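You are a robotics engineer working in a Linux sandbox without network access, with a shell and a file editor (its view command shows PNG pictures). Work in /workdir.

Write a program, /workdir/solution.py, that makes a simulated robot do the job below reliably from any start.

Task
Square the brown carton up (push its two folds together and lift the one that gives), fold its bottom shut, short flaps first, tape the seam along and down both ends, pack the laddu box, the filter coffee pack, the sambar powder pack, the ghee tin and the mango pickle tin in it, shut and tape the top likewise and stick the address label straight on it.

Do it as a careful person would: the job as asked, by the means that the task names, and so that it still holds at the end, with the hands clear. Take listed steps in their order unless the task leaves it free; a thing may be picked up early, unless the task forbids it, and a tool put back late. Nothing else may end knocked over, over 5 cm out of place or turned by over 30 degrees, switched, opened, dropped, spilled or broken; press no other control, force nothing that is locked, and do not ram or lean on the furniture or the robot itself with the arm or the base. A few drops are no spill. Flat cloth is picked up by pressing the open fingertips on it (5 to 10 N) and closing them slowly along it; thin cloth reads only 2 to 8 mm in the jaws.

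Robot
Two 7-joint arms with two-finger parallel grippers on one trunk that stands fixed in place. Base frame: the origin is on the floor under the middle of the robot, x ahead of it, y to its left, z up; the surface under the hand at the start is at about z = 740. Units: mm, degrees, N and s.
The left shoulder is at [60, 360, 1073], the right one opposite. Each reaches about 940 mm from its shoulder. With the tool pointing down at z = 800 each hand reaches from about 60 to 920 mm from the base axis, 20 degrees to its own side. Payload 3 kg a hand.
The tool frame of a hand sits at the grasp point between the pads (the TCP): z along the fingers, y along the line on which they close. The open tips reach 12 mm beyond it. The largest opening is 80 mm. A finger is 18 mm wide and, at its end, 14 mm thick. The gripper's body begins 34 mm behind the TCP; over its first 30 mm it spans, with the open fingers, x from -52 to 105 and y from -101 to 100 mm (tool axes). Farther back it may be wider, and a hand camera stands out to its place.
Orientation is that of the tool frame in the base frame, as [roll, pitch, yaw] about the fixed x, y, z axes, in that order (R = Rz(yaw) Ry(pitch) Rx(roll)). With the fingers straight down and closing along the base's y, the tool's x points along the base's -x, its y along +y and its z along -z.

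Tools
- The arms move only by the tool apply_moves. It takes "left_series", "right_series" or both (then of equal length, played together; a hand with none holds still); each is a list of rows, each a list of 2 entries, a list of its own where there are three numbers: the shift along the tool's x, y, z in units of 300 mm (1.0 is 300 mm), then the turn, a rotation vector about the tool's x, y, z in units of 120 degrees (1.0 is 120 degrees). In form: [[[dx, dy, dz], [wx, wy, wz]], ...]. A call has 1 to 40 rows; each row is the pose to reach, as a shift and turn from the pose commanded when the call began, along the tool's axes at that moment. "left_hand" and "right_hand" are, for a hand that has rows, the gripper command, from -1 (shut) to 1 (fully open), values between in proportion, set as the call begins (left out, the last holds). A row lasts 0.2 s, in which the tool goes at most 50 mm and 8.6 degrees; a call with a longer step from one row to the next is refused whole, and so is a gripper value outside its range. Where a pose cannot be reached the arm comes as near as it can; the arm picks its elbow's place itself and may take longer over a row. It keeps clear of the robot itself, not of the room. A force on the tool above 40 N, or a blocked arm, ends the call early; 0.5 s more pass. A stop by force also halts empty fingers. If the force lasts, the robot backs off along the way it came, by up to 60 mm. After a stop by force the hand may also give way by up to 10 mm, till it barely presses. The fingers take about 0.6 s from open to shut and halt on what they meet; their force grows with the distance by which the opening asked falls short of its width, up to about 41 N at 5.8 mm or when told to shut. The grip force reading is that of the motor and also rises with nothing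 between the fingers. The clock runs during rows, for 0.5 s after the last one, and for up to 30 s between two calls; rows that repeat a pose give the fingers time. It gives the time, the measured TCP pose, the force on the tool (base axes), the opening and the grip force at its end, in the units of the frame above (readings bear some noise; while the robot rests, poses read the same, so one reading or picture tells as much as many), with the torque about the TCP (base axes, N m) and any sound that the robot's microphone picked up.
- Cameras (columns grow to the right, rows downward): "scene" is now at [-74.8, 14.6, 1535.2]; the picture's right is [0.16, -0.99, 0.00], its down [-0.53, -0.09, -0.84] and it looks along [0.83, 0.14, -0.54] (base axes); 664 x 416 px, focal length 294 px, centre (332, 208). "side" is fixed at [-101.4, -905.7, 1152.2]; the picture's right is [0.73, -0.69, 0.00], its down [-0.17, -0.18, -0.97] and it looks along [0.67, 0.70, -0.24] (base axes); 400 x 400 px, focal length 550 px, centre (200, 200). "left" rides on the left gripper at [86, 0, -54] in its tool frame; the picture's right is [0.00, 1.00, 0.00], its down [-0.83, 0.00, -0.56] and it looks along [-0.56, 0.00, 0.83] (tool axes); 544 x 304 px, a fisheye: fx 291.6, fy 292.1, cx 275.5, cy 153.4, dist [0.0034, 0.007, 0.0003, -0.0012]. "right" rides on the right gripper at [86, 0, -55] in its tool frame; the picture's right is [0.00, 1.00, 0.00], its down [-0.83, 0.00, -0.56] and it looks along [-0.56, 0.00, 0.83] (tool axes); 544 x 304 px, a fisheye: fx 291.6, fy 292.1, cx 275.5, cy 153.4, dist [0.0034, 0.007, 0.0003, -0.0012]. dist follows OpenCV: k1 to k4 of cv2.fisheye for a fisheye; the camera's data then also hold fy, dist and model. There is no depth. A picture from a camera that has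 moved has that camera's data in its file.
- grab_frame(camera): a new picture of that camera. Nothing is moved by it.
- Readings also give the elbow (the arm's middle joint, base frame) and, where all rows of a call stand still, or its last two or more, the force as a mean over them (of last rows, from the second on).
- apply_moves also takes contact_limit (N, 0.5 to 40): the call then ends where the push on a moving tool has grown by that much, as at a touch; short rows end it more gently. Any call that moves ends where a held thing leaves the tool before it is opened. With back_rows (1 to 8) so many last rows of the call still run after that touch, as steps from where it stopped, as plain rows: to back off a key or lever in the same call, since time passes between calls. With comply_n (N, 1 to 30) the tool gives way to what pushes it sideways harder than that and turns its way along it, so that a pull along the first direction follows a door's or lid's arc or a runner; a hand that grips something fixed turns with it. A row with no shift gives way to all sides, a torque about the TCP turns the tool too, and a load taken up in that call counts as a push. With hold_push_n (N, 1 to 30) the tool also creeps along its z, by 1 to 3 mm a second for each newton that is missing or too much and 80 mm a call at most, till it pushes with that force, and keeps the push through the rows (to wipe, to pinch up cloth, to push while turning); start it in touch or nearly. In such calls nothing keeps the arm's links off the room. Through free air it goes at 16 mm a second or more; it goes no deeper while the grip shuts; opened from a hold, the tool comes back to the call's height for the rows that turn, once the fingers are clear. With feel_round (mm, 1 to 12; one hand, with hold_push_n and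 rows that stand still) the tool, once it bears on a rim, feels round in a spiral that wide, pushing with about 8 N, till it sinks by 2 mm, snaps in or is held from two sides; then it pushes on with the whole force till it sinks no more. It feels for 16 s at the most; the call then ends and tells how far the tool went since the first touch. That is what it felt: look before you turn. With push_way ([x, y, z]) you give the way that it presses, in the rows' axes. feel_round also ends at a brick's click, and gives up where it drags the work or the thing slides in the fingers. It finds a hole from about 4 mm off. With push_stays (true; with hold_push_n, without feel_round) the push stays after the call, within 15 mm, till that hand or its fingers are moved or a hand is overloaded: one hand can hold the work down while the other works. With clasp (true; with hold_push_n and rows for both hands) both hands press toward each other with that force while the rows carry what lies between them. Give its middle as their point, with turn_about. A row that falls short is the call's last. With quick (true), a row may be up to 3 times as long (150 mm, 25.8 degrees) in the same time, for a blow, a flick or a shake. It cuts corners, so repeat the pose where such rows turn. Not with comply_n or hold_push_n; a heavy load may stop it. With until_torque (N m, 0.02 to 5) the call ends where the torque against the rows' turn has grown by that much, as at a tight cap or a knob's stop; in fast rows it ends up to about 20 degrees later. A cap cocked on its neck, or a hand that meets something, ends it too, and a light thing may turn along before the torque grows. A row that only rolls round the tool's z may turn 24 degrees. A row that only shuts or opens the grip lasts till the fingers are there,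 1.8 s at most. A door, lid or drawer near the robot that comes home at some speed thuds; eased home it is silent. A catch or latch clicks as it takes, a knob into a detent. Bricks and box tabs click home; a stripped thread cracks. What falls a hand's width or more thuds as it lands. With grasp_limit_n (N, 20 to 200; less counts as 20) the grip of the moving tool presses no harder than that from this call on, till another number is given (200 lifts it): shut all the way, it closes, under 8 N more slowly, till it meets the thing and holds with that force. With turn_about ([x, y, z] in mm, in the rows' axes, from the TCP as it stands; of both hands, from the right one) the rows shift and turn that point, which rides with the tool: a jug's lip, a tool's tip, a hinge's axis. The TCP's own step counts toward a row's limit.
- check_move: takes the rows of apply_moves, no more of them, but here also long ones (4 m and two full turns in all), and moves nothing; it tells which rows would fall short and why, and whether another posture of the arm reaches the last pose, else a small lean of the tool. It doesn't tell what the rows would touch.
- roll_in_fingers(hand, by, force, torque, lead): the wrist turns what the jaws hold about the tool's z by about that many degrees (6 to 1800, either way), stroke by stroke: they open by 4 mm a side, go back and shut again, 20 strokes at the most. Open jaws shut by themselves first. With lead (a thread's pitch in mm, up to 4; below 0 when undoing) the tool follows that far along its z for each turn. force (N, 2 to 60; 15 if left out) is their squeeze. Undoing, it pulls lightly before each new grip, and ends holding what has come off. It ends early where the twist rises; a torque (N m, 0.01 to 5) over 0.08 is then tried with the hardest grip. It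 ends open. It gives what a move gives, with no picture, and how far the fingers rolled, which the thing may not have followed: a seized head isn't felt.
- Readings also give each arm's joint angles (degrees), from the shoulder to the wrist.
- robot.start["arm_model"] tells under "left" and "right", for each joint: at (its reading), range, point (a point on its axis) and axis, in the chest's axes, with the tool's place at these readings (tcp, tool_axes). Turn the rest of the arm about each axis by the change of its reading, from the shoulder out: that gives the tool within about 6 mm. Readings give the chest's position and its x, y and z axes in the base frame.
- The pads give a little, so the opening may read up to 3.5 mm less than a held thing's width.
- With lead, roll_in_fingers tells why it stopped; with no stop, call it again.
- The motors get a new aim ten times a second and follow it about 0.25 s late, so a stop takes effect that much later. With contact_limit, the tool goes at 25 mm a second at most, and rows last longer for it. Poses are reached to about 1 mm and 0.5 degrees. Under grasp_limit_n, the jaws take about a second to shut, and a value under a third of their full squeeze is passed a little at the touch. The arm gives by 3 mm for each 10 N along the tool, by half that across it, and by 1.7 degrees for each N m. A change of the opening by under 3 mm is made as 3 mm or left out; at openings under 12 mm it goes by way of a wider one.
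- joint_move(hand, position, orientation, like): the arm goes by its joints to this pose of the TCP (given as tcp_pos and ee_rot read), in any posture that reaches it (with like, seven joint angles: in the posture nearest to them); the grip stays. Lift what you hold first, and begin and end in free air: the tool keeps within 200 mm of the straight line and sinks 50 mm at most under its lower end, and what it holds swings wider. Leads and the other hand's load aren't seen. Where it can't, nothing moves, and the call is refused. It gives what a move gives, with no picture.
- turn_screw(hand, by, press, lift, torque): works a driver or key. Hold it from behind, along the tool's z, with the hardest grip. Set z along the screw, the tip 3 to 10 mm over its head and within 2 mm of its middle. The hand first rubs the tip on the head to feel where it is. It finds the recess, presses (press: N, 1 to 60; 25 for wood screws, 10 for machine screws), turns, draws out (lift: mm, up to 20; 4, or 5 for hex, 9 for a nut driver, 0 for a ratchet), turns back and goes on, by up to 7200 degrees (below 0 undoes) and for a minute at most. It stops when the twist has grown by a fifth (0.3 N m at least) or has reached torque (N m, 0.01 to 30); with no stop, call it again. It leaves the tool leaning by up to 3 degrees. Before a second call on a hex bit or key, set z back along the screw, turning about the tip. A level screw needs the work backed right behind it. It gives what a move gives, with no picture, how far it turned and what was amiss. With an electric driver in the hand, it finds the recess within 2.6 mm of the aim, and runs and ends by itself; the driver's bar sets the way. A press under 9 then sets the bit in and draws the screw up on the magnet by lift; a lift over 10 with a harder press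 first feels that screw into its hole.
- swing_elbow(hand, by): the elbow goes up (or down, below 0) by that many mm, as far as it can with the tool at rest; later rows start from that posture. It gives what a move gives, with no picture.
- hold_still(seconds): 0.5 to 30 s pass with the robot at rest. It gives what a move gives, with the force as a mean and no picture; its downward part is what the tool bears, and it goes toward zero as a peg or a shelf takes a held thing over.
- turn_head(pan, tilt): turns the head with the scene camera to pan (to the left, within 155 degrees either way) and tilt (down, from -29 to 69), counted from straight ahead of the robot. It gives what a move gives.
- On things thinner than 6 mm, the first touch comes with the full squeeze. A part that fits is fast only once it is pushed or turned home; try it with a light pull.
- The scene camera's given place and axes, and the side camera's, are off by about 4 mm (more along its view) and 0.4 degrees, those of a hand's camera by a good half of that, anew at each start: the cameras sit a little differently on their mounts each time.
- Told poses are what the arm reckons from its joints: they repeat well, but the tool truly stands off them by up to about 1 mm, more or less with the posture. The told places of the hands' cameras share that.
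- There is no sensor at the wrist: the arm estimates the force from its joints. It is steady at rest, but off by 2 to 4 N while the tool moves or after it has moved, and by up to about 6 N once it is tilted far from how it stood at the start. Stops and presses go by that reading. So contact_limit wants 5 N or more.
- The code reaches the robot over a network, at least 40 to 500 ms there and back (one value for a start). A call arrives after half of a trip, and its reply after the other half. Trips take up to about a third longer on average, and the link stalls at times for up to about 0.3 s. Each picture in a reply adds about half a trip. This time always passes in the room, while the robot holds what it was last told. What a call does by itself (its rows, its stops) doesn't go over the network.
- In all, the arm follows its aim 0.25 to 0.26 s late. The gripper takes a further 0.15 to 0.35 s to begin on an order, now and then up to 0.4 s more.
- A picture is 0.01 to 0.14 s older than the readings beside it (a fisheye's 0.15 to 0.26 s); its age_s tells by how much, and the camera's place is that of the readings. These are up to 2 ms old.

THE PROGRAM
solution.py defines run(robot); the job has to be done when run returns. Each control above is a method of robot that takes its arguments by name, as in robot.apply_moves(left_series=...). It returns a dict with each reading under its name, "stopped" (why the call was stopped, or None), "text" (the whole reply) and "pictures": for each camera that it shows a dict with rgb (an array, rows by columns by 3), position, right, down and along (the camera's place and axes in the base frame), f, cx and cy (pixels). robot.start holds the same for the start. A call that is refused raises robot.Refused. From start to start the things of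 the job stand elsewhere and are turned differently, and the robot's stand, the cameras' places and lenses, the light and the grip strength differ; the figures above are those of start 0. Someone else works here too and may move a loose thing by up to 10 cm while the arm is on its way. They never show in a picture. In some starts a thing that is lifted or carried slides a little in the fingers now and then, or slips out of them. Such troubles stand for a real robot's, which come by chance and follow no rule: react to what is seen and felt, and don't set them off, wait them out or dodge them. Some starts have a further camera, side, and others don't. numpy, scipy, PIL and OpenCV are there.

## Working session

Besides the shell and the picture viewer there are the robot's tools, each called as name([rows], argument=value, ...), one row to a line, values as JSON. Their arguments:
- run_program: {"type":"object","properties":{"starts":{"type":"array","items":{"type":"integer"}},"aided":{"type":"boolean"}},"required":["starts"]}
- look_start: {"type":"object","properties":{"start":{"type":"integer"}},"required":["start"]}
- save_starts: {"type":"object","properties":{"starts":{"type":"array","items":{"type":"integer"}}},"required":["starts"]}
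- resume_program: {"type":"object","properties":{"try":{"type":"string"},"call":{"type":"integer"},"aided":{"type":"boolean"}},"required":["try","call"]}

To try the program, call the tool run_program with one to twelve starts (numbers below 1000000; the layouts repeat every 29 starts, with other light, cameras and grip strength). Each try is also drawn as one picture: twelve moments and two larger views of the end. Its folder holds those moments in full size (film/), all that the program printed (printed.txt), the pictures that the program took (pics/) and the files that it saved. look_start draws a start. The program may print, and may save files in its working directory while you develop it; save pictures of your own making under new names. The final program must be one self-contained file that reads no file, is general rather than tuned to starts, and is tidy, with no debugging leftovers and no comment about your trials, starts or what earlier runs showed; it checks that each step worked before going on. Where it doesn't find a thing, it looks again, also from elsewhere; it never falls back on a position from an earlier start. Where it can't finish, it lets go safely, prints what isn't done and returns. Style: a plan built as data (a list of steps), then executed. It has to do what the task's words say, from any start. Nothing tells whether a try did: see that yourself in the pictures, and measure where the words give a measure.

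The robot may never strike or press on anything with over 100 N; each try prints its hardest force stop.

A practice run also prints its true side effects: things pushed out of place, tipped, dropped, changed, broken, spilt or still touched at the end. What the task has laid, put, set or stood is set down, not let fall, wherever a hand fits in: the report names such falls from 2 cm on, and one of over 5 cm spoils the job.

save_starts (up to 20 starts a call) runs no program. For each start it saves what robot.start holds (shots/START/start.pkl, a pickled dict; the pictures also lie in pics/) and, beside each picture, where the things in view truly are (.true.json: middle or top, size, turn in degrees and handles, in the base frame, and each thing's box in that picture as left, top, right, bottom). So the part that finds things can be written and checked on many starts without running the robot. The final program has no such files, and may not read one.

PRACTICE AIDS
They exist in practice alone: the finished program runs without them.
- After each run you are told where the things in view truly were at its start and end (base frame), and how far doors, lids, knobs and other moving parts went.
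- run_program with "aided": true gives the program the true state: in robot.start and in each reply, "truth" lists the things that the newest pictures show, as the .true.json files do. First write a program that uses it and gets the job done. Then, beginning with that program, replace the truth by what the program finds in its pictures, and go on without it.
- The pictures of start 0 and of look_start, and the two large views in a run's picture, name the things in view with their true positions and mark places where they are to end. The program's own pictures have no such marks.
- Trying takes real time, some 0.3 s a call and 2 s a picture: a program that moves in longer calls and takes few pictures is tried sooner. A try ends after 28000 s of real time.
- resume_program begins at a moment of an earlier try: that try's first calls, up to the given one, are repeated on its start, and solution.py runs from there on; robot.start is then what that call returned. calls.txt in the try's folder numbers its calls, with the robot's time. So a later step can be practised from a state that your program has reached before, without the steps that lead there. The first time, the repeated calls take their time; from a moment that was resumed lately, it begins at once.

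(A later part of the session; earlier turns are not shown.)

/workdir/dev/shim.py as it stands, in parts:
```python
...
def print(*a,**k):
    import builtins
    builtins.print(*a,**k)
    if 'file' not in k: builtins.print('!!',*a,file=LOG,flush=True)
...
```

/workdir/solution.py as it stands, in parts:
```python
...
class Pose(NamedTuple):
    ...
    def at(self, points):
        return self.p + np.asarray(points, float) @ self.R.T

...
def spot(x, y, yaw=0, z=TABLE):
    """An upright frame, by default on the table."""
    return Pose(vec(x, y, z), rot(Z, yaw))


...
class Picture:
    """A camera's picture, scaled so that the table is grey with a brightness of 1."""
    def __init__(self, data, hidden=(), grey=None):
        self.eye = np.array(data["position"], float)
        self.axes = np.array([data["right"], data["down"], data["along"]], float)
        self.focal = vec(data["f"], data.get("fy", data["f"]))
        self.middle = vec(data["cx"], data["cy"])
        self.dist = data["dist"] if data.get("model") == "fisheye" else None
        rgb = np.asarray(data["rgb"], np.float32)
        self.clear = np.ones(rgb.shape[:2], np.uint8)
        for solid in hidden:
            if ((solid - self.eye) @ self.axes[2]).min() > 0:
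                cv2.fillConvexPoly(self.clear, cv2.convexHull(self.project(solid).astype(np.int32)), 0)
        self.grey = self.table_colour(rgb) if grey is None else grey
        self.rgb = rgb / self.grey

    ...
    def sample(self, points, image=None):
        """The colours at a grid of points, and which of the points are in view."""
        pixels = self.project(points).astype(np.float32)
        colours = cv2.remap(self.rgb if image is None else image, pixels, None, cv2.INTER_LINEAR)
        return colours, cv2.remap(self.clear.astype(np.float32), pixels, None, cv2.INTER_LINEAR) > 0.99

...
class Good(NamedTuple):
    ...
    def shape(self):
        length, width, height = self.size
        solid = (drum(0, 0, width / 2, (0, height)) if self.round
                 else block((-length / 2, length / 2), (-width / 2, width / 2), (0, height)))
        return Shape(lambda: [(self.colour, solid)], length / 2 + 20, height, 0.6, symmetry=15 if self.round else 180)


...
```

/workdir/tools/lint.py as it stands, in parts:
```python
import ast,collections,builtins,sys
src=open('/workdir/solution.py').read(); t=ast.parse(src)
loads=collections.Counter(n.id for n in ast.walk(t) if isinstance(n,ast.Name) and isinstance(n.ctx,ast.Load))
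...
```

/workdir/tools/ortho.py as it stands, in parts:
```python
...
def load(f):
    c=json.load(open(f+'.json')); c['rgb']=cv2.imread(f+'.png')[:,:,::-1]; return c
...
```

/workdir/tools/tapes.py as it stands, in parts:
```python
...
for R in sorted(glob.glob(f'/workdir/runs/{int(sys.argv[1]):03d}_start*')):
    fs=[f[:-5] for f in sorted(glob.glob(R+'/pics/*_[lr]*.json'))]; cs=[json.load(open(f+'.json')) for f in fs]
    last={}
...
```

View /workdir/v/a.png

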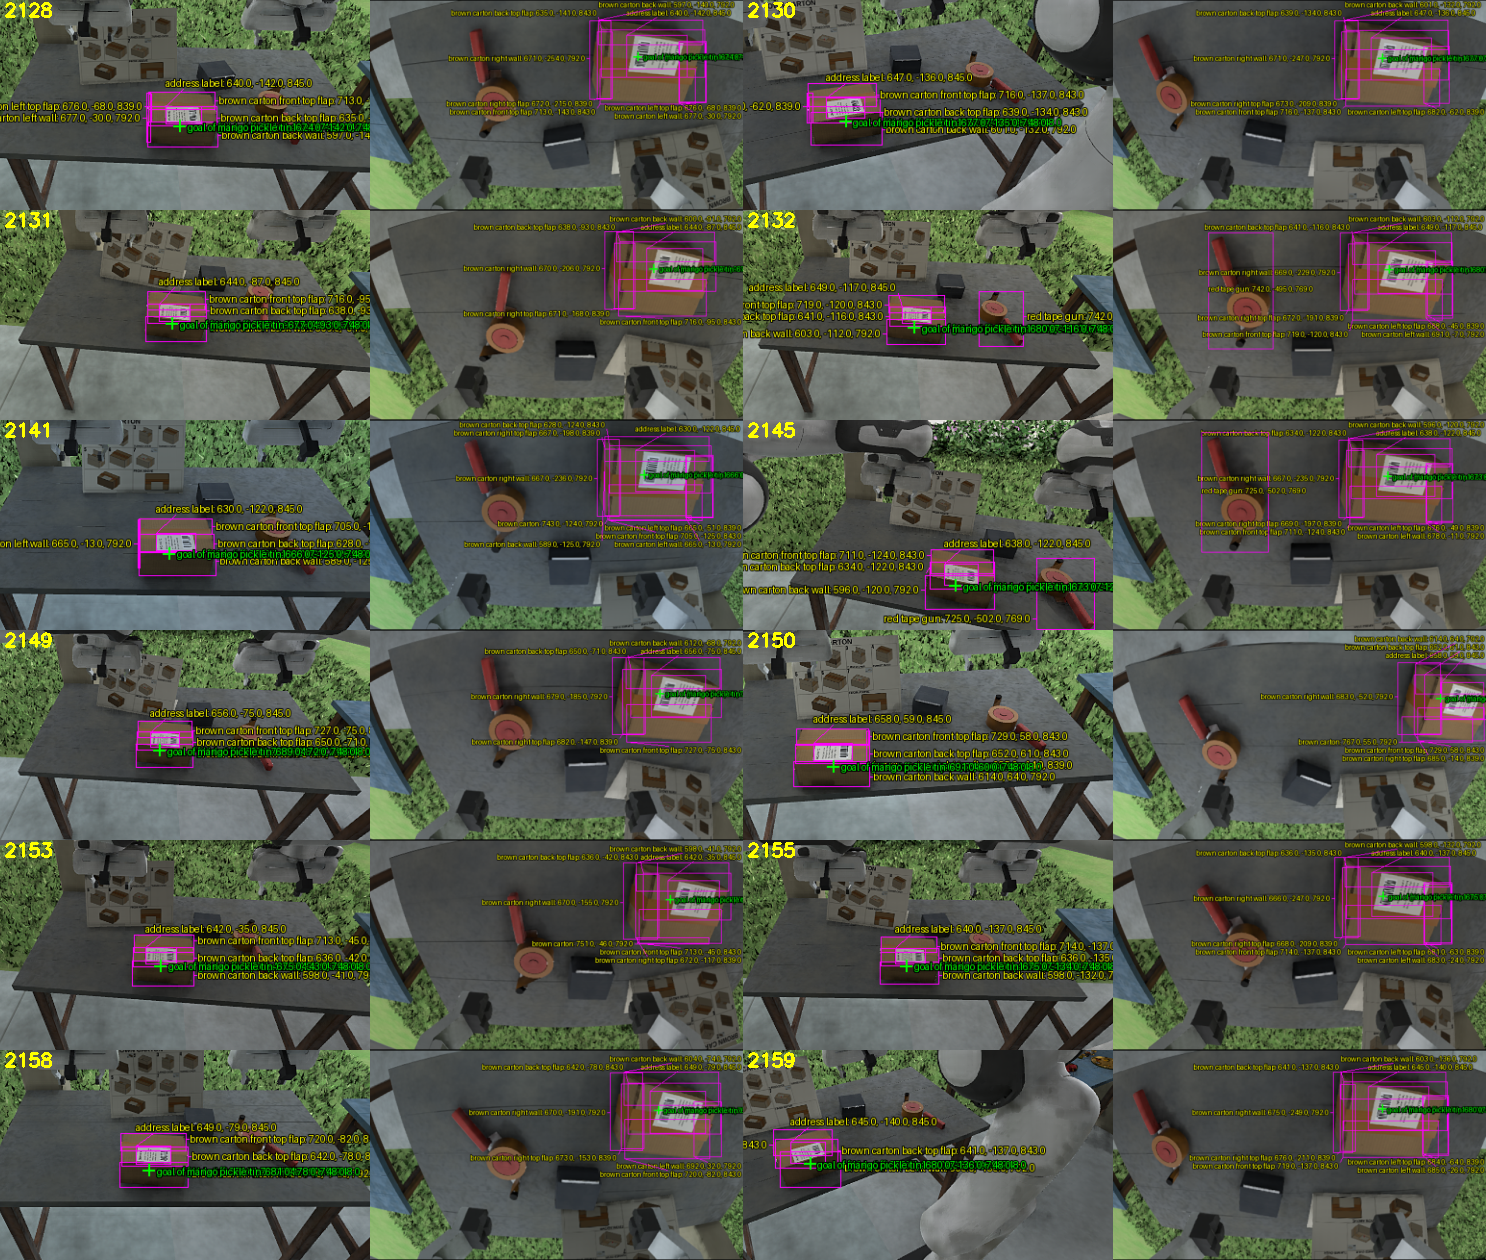

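View /workdir/v/t1.png

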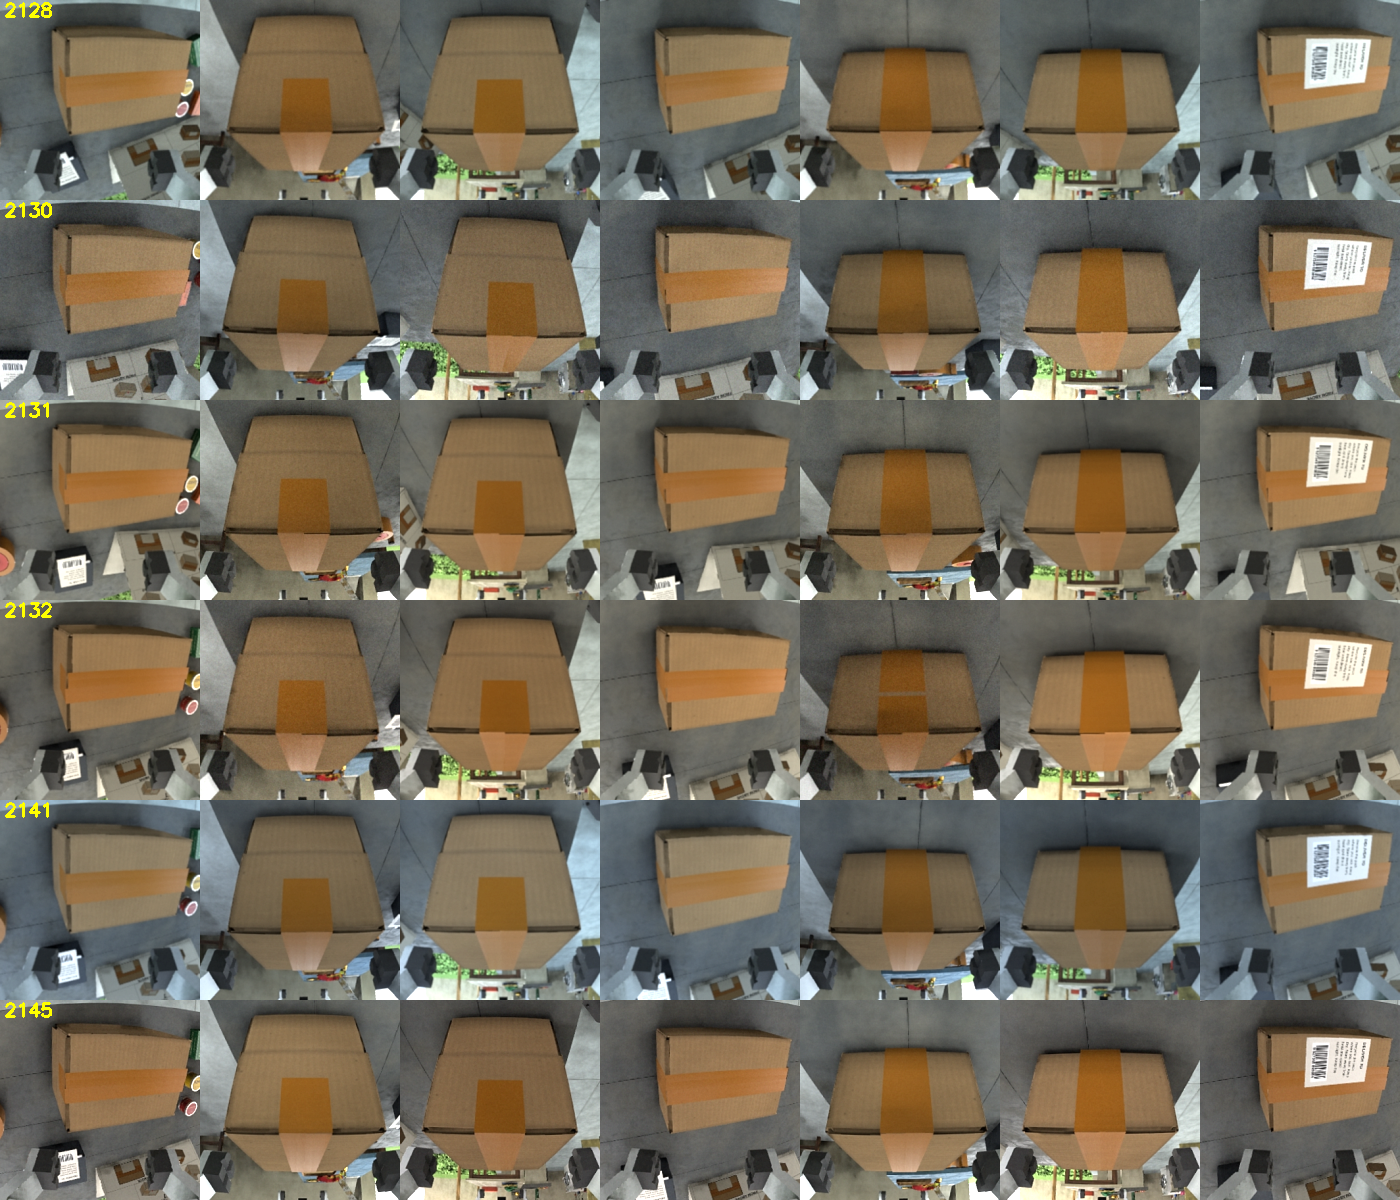

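View /workdir/v/t2.png

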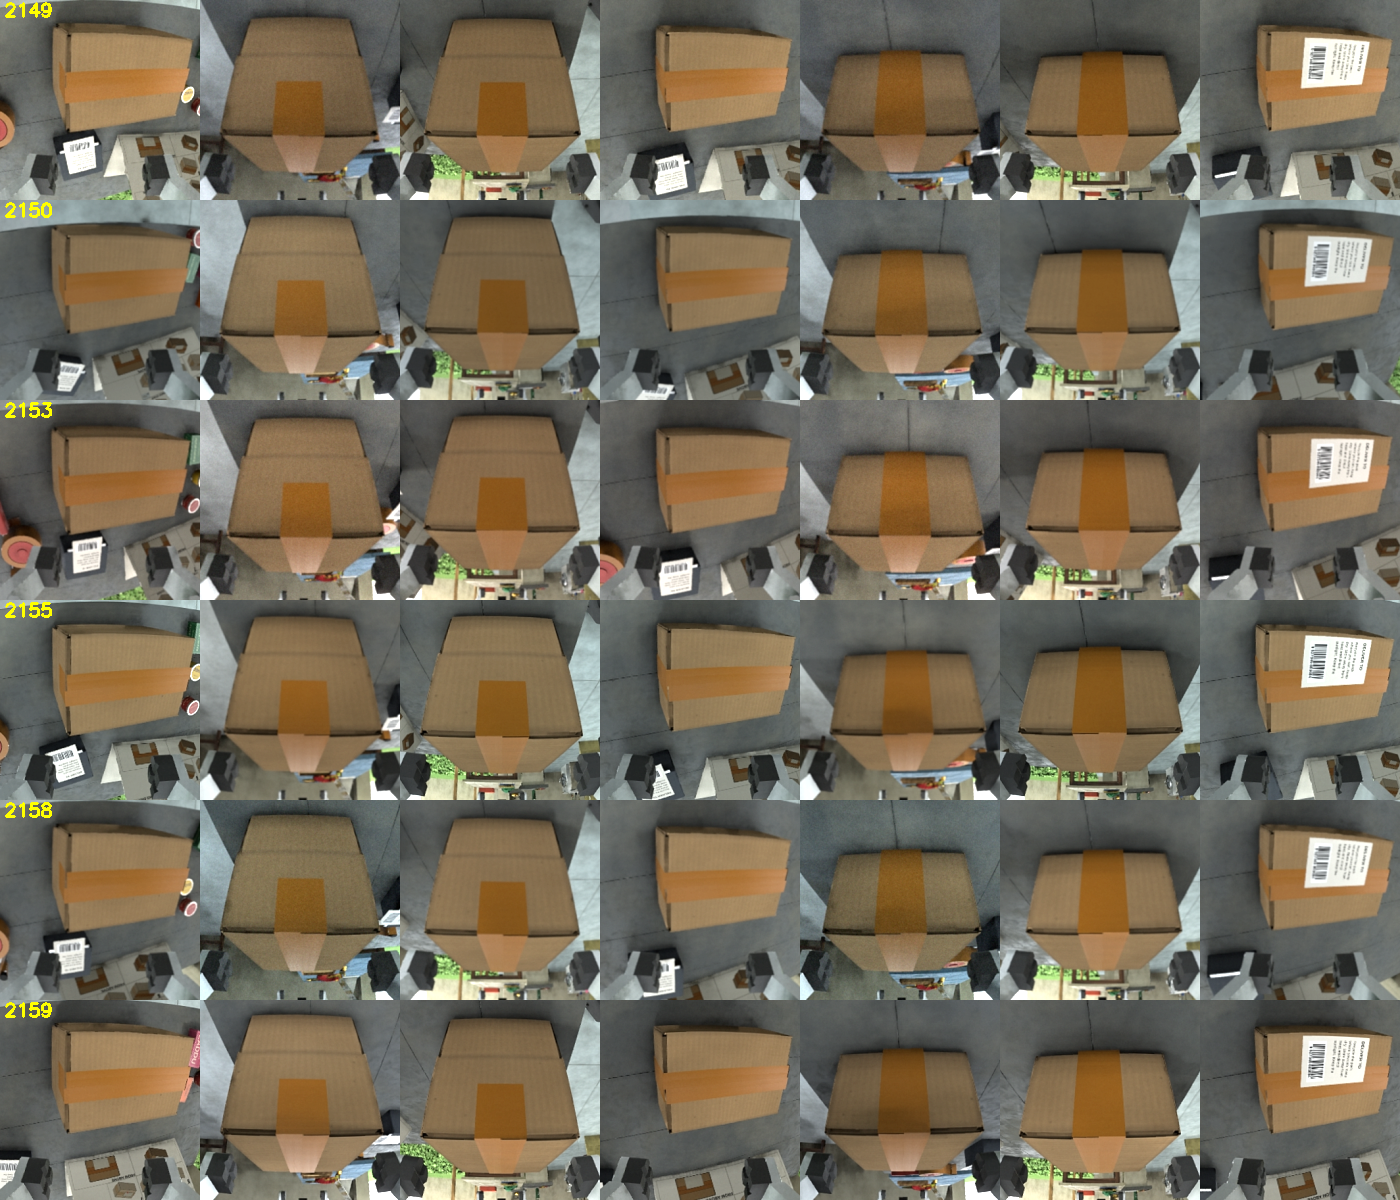

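```bash
cd /workdir && python3 - <<'P'
import glob,json,cv2,numpy as np
exec(open('solution.py').read())
R='runs/175_start2132'
fs=[f[:-5] for f in sorted(glob.glob(R+'/pics/*_[lr]*.json'))]; cs=[json.load(open(f+'.json')) for f in fs]
for i in range(2,len(fs)-1):
    a,b=cs[i],cs[i+1]
    if fs[i].endswith('left') and fs[i+1].endswith('right') and abs(a['along'][2]+.5)<.04 and abs(b['along'][2]+.5)<.04 and a['along'][1]<-.7 and b['along'][1]>.7:
        print(fs[i],a['position']); last=i
d=dict(cs[last]); d['rgb']=cv2.imread(fs[last]+'.png')[...,::-1]
pic=Picture(d,grey=np.ones(3,np.float32))
# left end wall of the carton as it stood at the end
c=spot(680,-118,-6)
ys=np.arange(-90,90,.33); zs=np.arange(125,-15,-.33)
for name,fr in (('end',c),):
    P=fr.at(np.dstack([*np.meshgrid(ys,zs)][0:1]+[np.full((len(zs),len(ys)),114.)]+[np.meshgrid(ys,zs)[1]]))
    im,_=pic.sample(P); im=np.clip(im*1.6,0,255).astype(np.uint8)[...,::-1].copy()
    for z in range(0,111,10):
        r=int((125-z)/.33); cv2.line(im,(0,r),(40,r),(0,255,255),1); cv2.putText(im,str(z),(44,r+4),0,.4,(0,255,255),1)
    raw=cv2.resize(cv2.imread(fs[last]+'.png'),None,fx=im.shape[0]/304,fy=im.shape[0]/304)
    cv2.imwrite('v/tail.png',np.hstack([im,raw[:im.shape[0]]]))
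P
head -5 runs/175_start2128/calls.txt; cat src/h_tape.py | grep -n -iE "tail|def " 
```

```text
runs/175_start2132/pics/160_left [681.7, 94.3, 979.5]
runs/175_start2132/pics/392_left [698.8, 140.7, 905.6]
1 2.2 s joint_move
2 4.6 s joint_move
3 6.3 s apply_moves
4 6.6 s grab_frame
5 7.0 s grab_frame
9:TAIL = 45
10:CUTTING = [(y, -TAIL, pitch) for y, pitch in ((140, 40), (150, 55), (165, 70), (180, 85), (230, 85))]
16:def rolling(y, height, pitch):
22:def roll(body, rim, *steps, **options):
26:def upending(job):
34:def sight_gun(job, shapes):
35:    def views(gun):
42:def handle_in_view(body):
48:def take_gun(job):
65:def lay_gun_down(job, place, turn):
79:def hang_gun_back(job, place, hub_behind=False):
84:    def within(reach, frame):
106:def return_gun(job, clearance=UPTURNED_RIM + FLAP + 30):
110:    def crossing(y):
130:def depth_in_carton(job, points):
135:def cramp(job, hand, pose):
139:def on_butt(job, gun):
146:def drag_gun(job, top, shift):
156:def topple_gun(job, gun):
162:def awkwardness(job, gun, place):
168:def draw_gun(job, gun, place):
173:    def cost(shift):
182:def grip_butt(job, place):
203:def fetch_gun(job, carton):
220:def check_gun(body, rim, y):
227:def roll_on_wall(body, rim, side, start, pitch):
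239:def shows_tape(pictures, points):
251:def bare_stretches(job, shape, height):
267:def lay_tape(job, shape, height):
274:    roll(body, rim, (-165, -TAIL, 85), (-140, -TAIL, 85), mm=15, deg=6)
276:    wall = roll_on_wall(body, rim, -1, -TAIL, 85)
291:        roll(body, rim, (wall, -TAIL, 16), (135, -TAIL, 16), mm=4)
297:def tape_seam(job, shape, height, place):
```

View /workdir/v/tail.png

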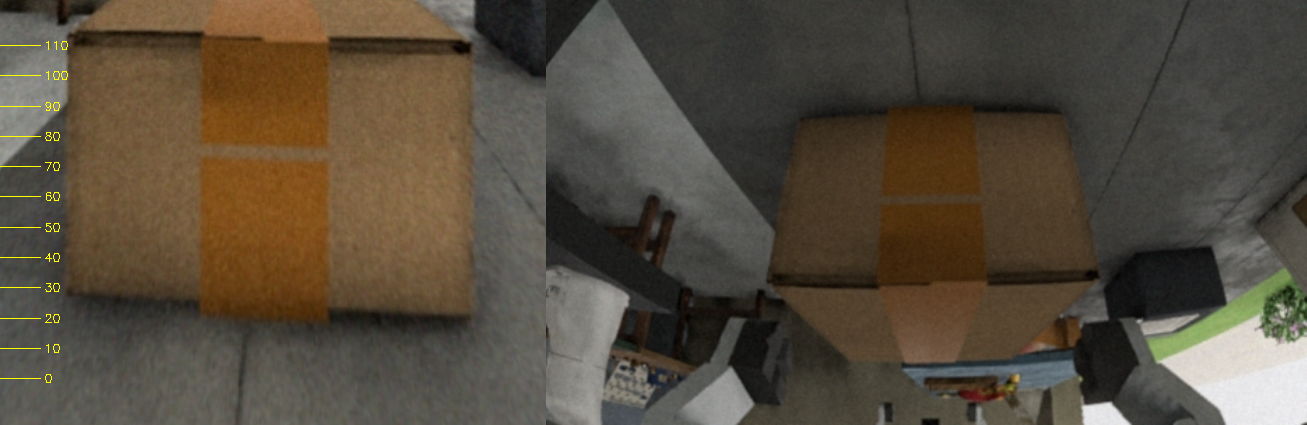

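```bash
cd /workdir && cut -d' ' -f4- runs/175_start2128/calls.txt | sort | uniq -c; cat runs/175_start2128/printed.txt; grep -n "contact_limit\|suppress(" solution.py; sed -n '/^def roll_on_wall/,/^def shows_tape/p' solution.py; sed -n '/^def lay_tape/,/^def tape_seam/p' solution.py
```

```text
    292 apply_moves
     90 grab_frame
     22 joint_move
Trouble in 'pack the sambar powder pack': the sambar powder pack is not square in the jaws
The carton is packed, taped and labelled.
454:        Tells whether a contact_limit was met; any other stop is trouble.
487:        if stopped and "contact_limit" not in options:
502:        self.move(**{hand: pose.moved(z=-4)}, mm=5, contact_limit=6)
504:        with suppress(Trouble):
757:    bend((128, 46), (136, 47), (136, 46), mm=2, contact_limit=15)
1134:    if body.move(right=behind, mm=10, contact_limit=10):
1153:    body.move(right=end, mm=5, contact_limit=8)
1203:    body.move(right=grip.moved(z=-3), mm=4, contact_limit=8)
1275:    if body.move(right=butt, mm=10, contact_limit=10):
1507:    if body.move(**{hand: pose}, mm=10, contact_limit=8):
1525:    body.move(**{hand: pose}, mm=6, contact_limit=6)
1752:        with suppress(Trouble):
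1757:        with suppress(Trouble):
1768:        with suppress(Trouble):
def roll_on_wall(body, rim, side, start, pitch):
    """Set the roller on an end wall and roll a first stretch, pressing harder until tape is heard to run."""
    end = start + 20 * np.sign(-25 - start)
    for depth in range(116, 103, -4):
        roll(body, rim, (side * depth, start, pitch), mm=3)
        roll(body, rim, (side * depth, end, pitch), mm=3)
        if body.heard("rip"):
            return side * depth
        roll(body, rim, (side * 135, end, pitch), (side * 135, start, pitch), mm=10)
    raise Trouble("the tape does not take on the end wall")


def shows_tape(pictures, points):
def lay_tape(job, shape, height):
    """While the left hand holds the carton: roll tape up the right end, along the seam and down the left end."""
    body = job.body
    rim = sight_carton(job, shape, ["right"]).frame.moved(z=height)
    take_gun(job)

    body.move(right=upending(job))
    roll(body, rim, (-165, -TAIL, 85), (-140, -TAIL, 85), mm=15, deg=6)
    check_gun(body, rim, -140)
    wall = roll_on_wall(body, rim, -1, -TAIL, 85)
    over_the_edge = [(wall + y, z, 85) for y, z in ((0, 2), (-2, 13), (5, 20), (16, 19), (19, 11))]
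    roll(body, rim, *over_the_edge, (-60, 9, 85), mm=5)
    check_gun(body, rim, -60)
    body.move(left=rim @ holding_down(0, 50, 20), mm=5)
    body.move(left=[rim @ holding_down(0, 90, 60), rim @ holding_down(0, 300, 100), ASIDE], mm=25)
    roll(body, rim, (-20, 9, 70), (20, 9, 55), (60, 9, 45), (105, 9, 45), mm=6, deg=3)
    roll(body, rim, (112, 12, 45), (134, 12, 35), (134, -8, 16), mm=5, deg=3)

    brace = Pose(rim.at(vec(0, 64, 6)), BRACING)
    around = [Pose(vec(560, 400, 1230), BRACING), Pose(vec(600, 30, 1200), BRACING), brace.moved(z=90)]
    try:
        body.move(left=around + [brace.moved(z=28)], right=body.aim["right"], jaws=0)
        body.move(left=brace, right=body.aim["right"], mm=4)
        wall = roll_on_wall(body, rim, 1, -8, 16)
        roll(body, rim, (wall, -TAIL, 16), (135, -TAIL, 16), mm=4)
    finally:
        body.move(left=around[::-1])
        roll(body, rim, *CUTTING, mm=10)


def tape_seam(job, shape, height, place):
```

View /workdir/runs/175_start2128/film.png

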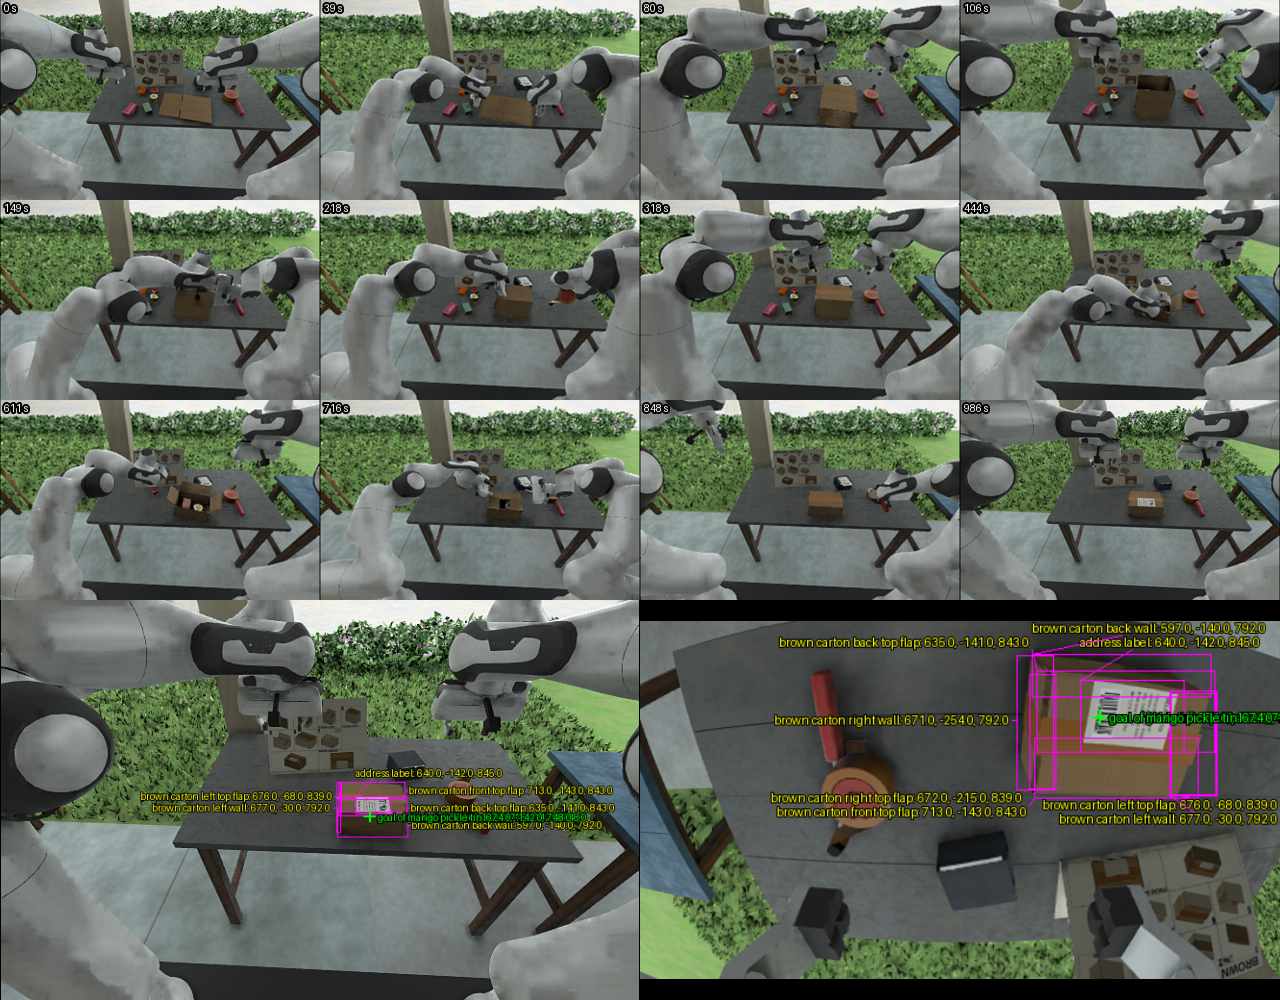

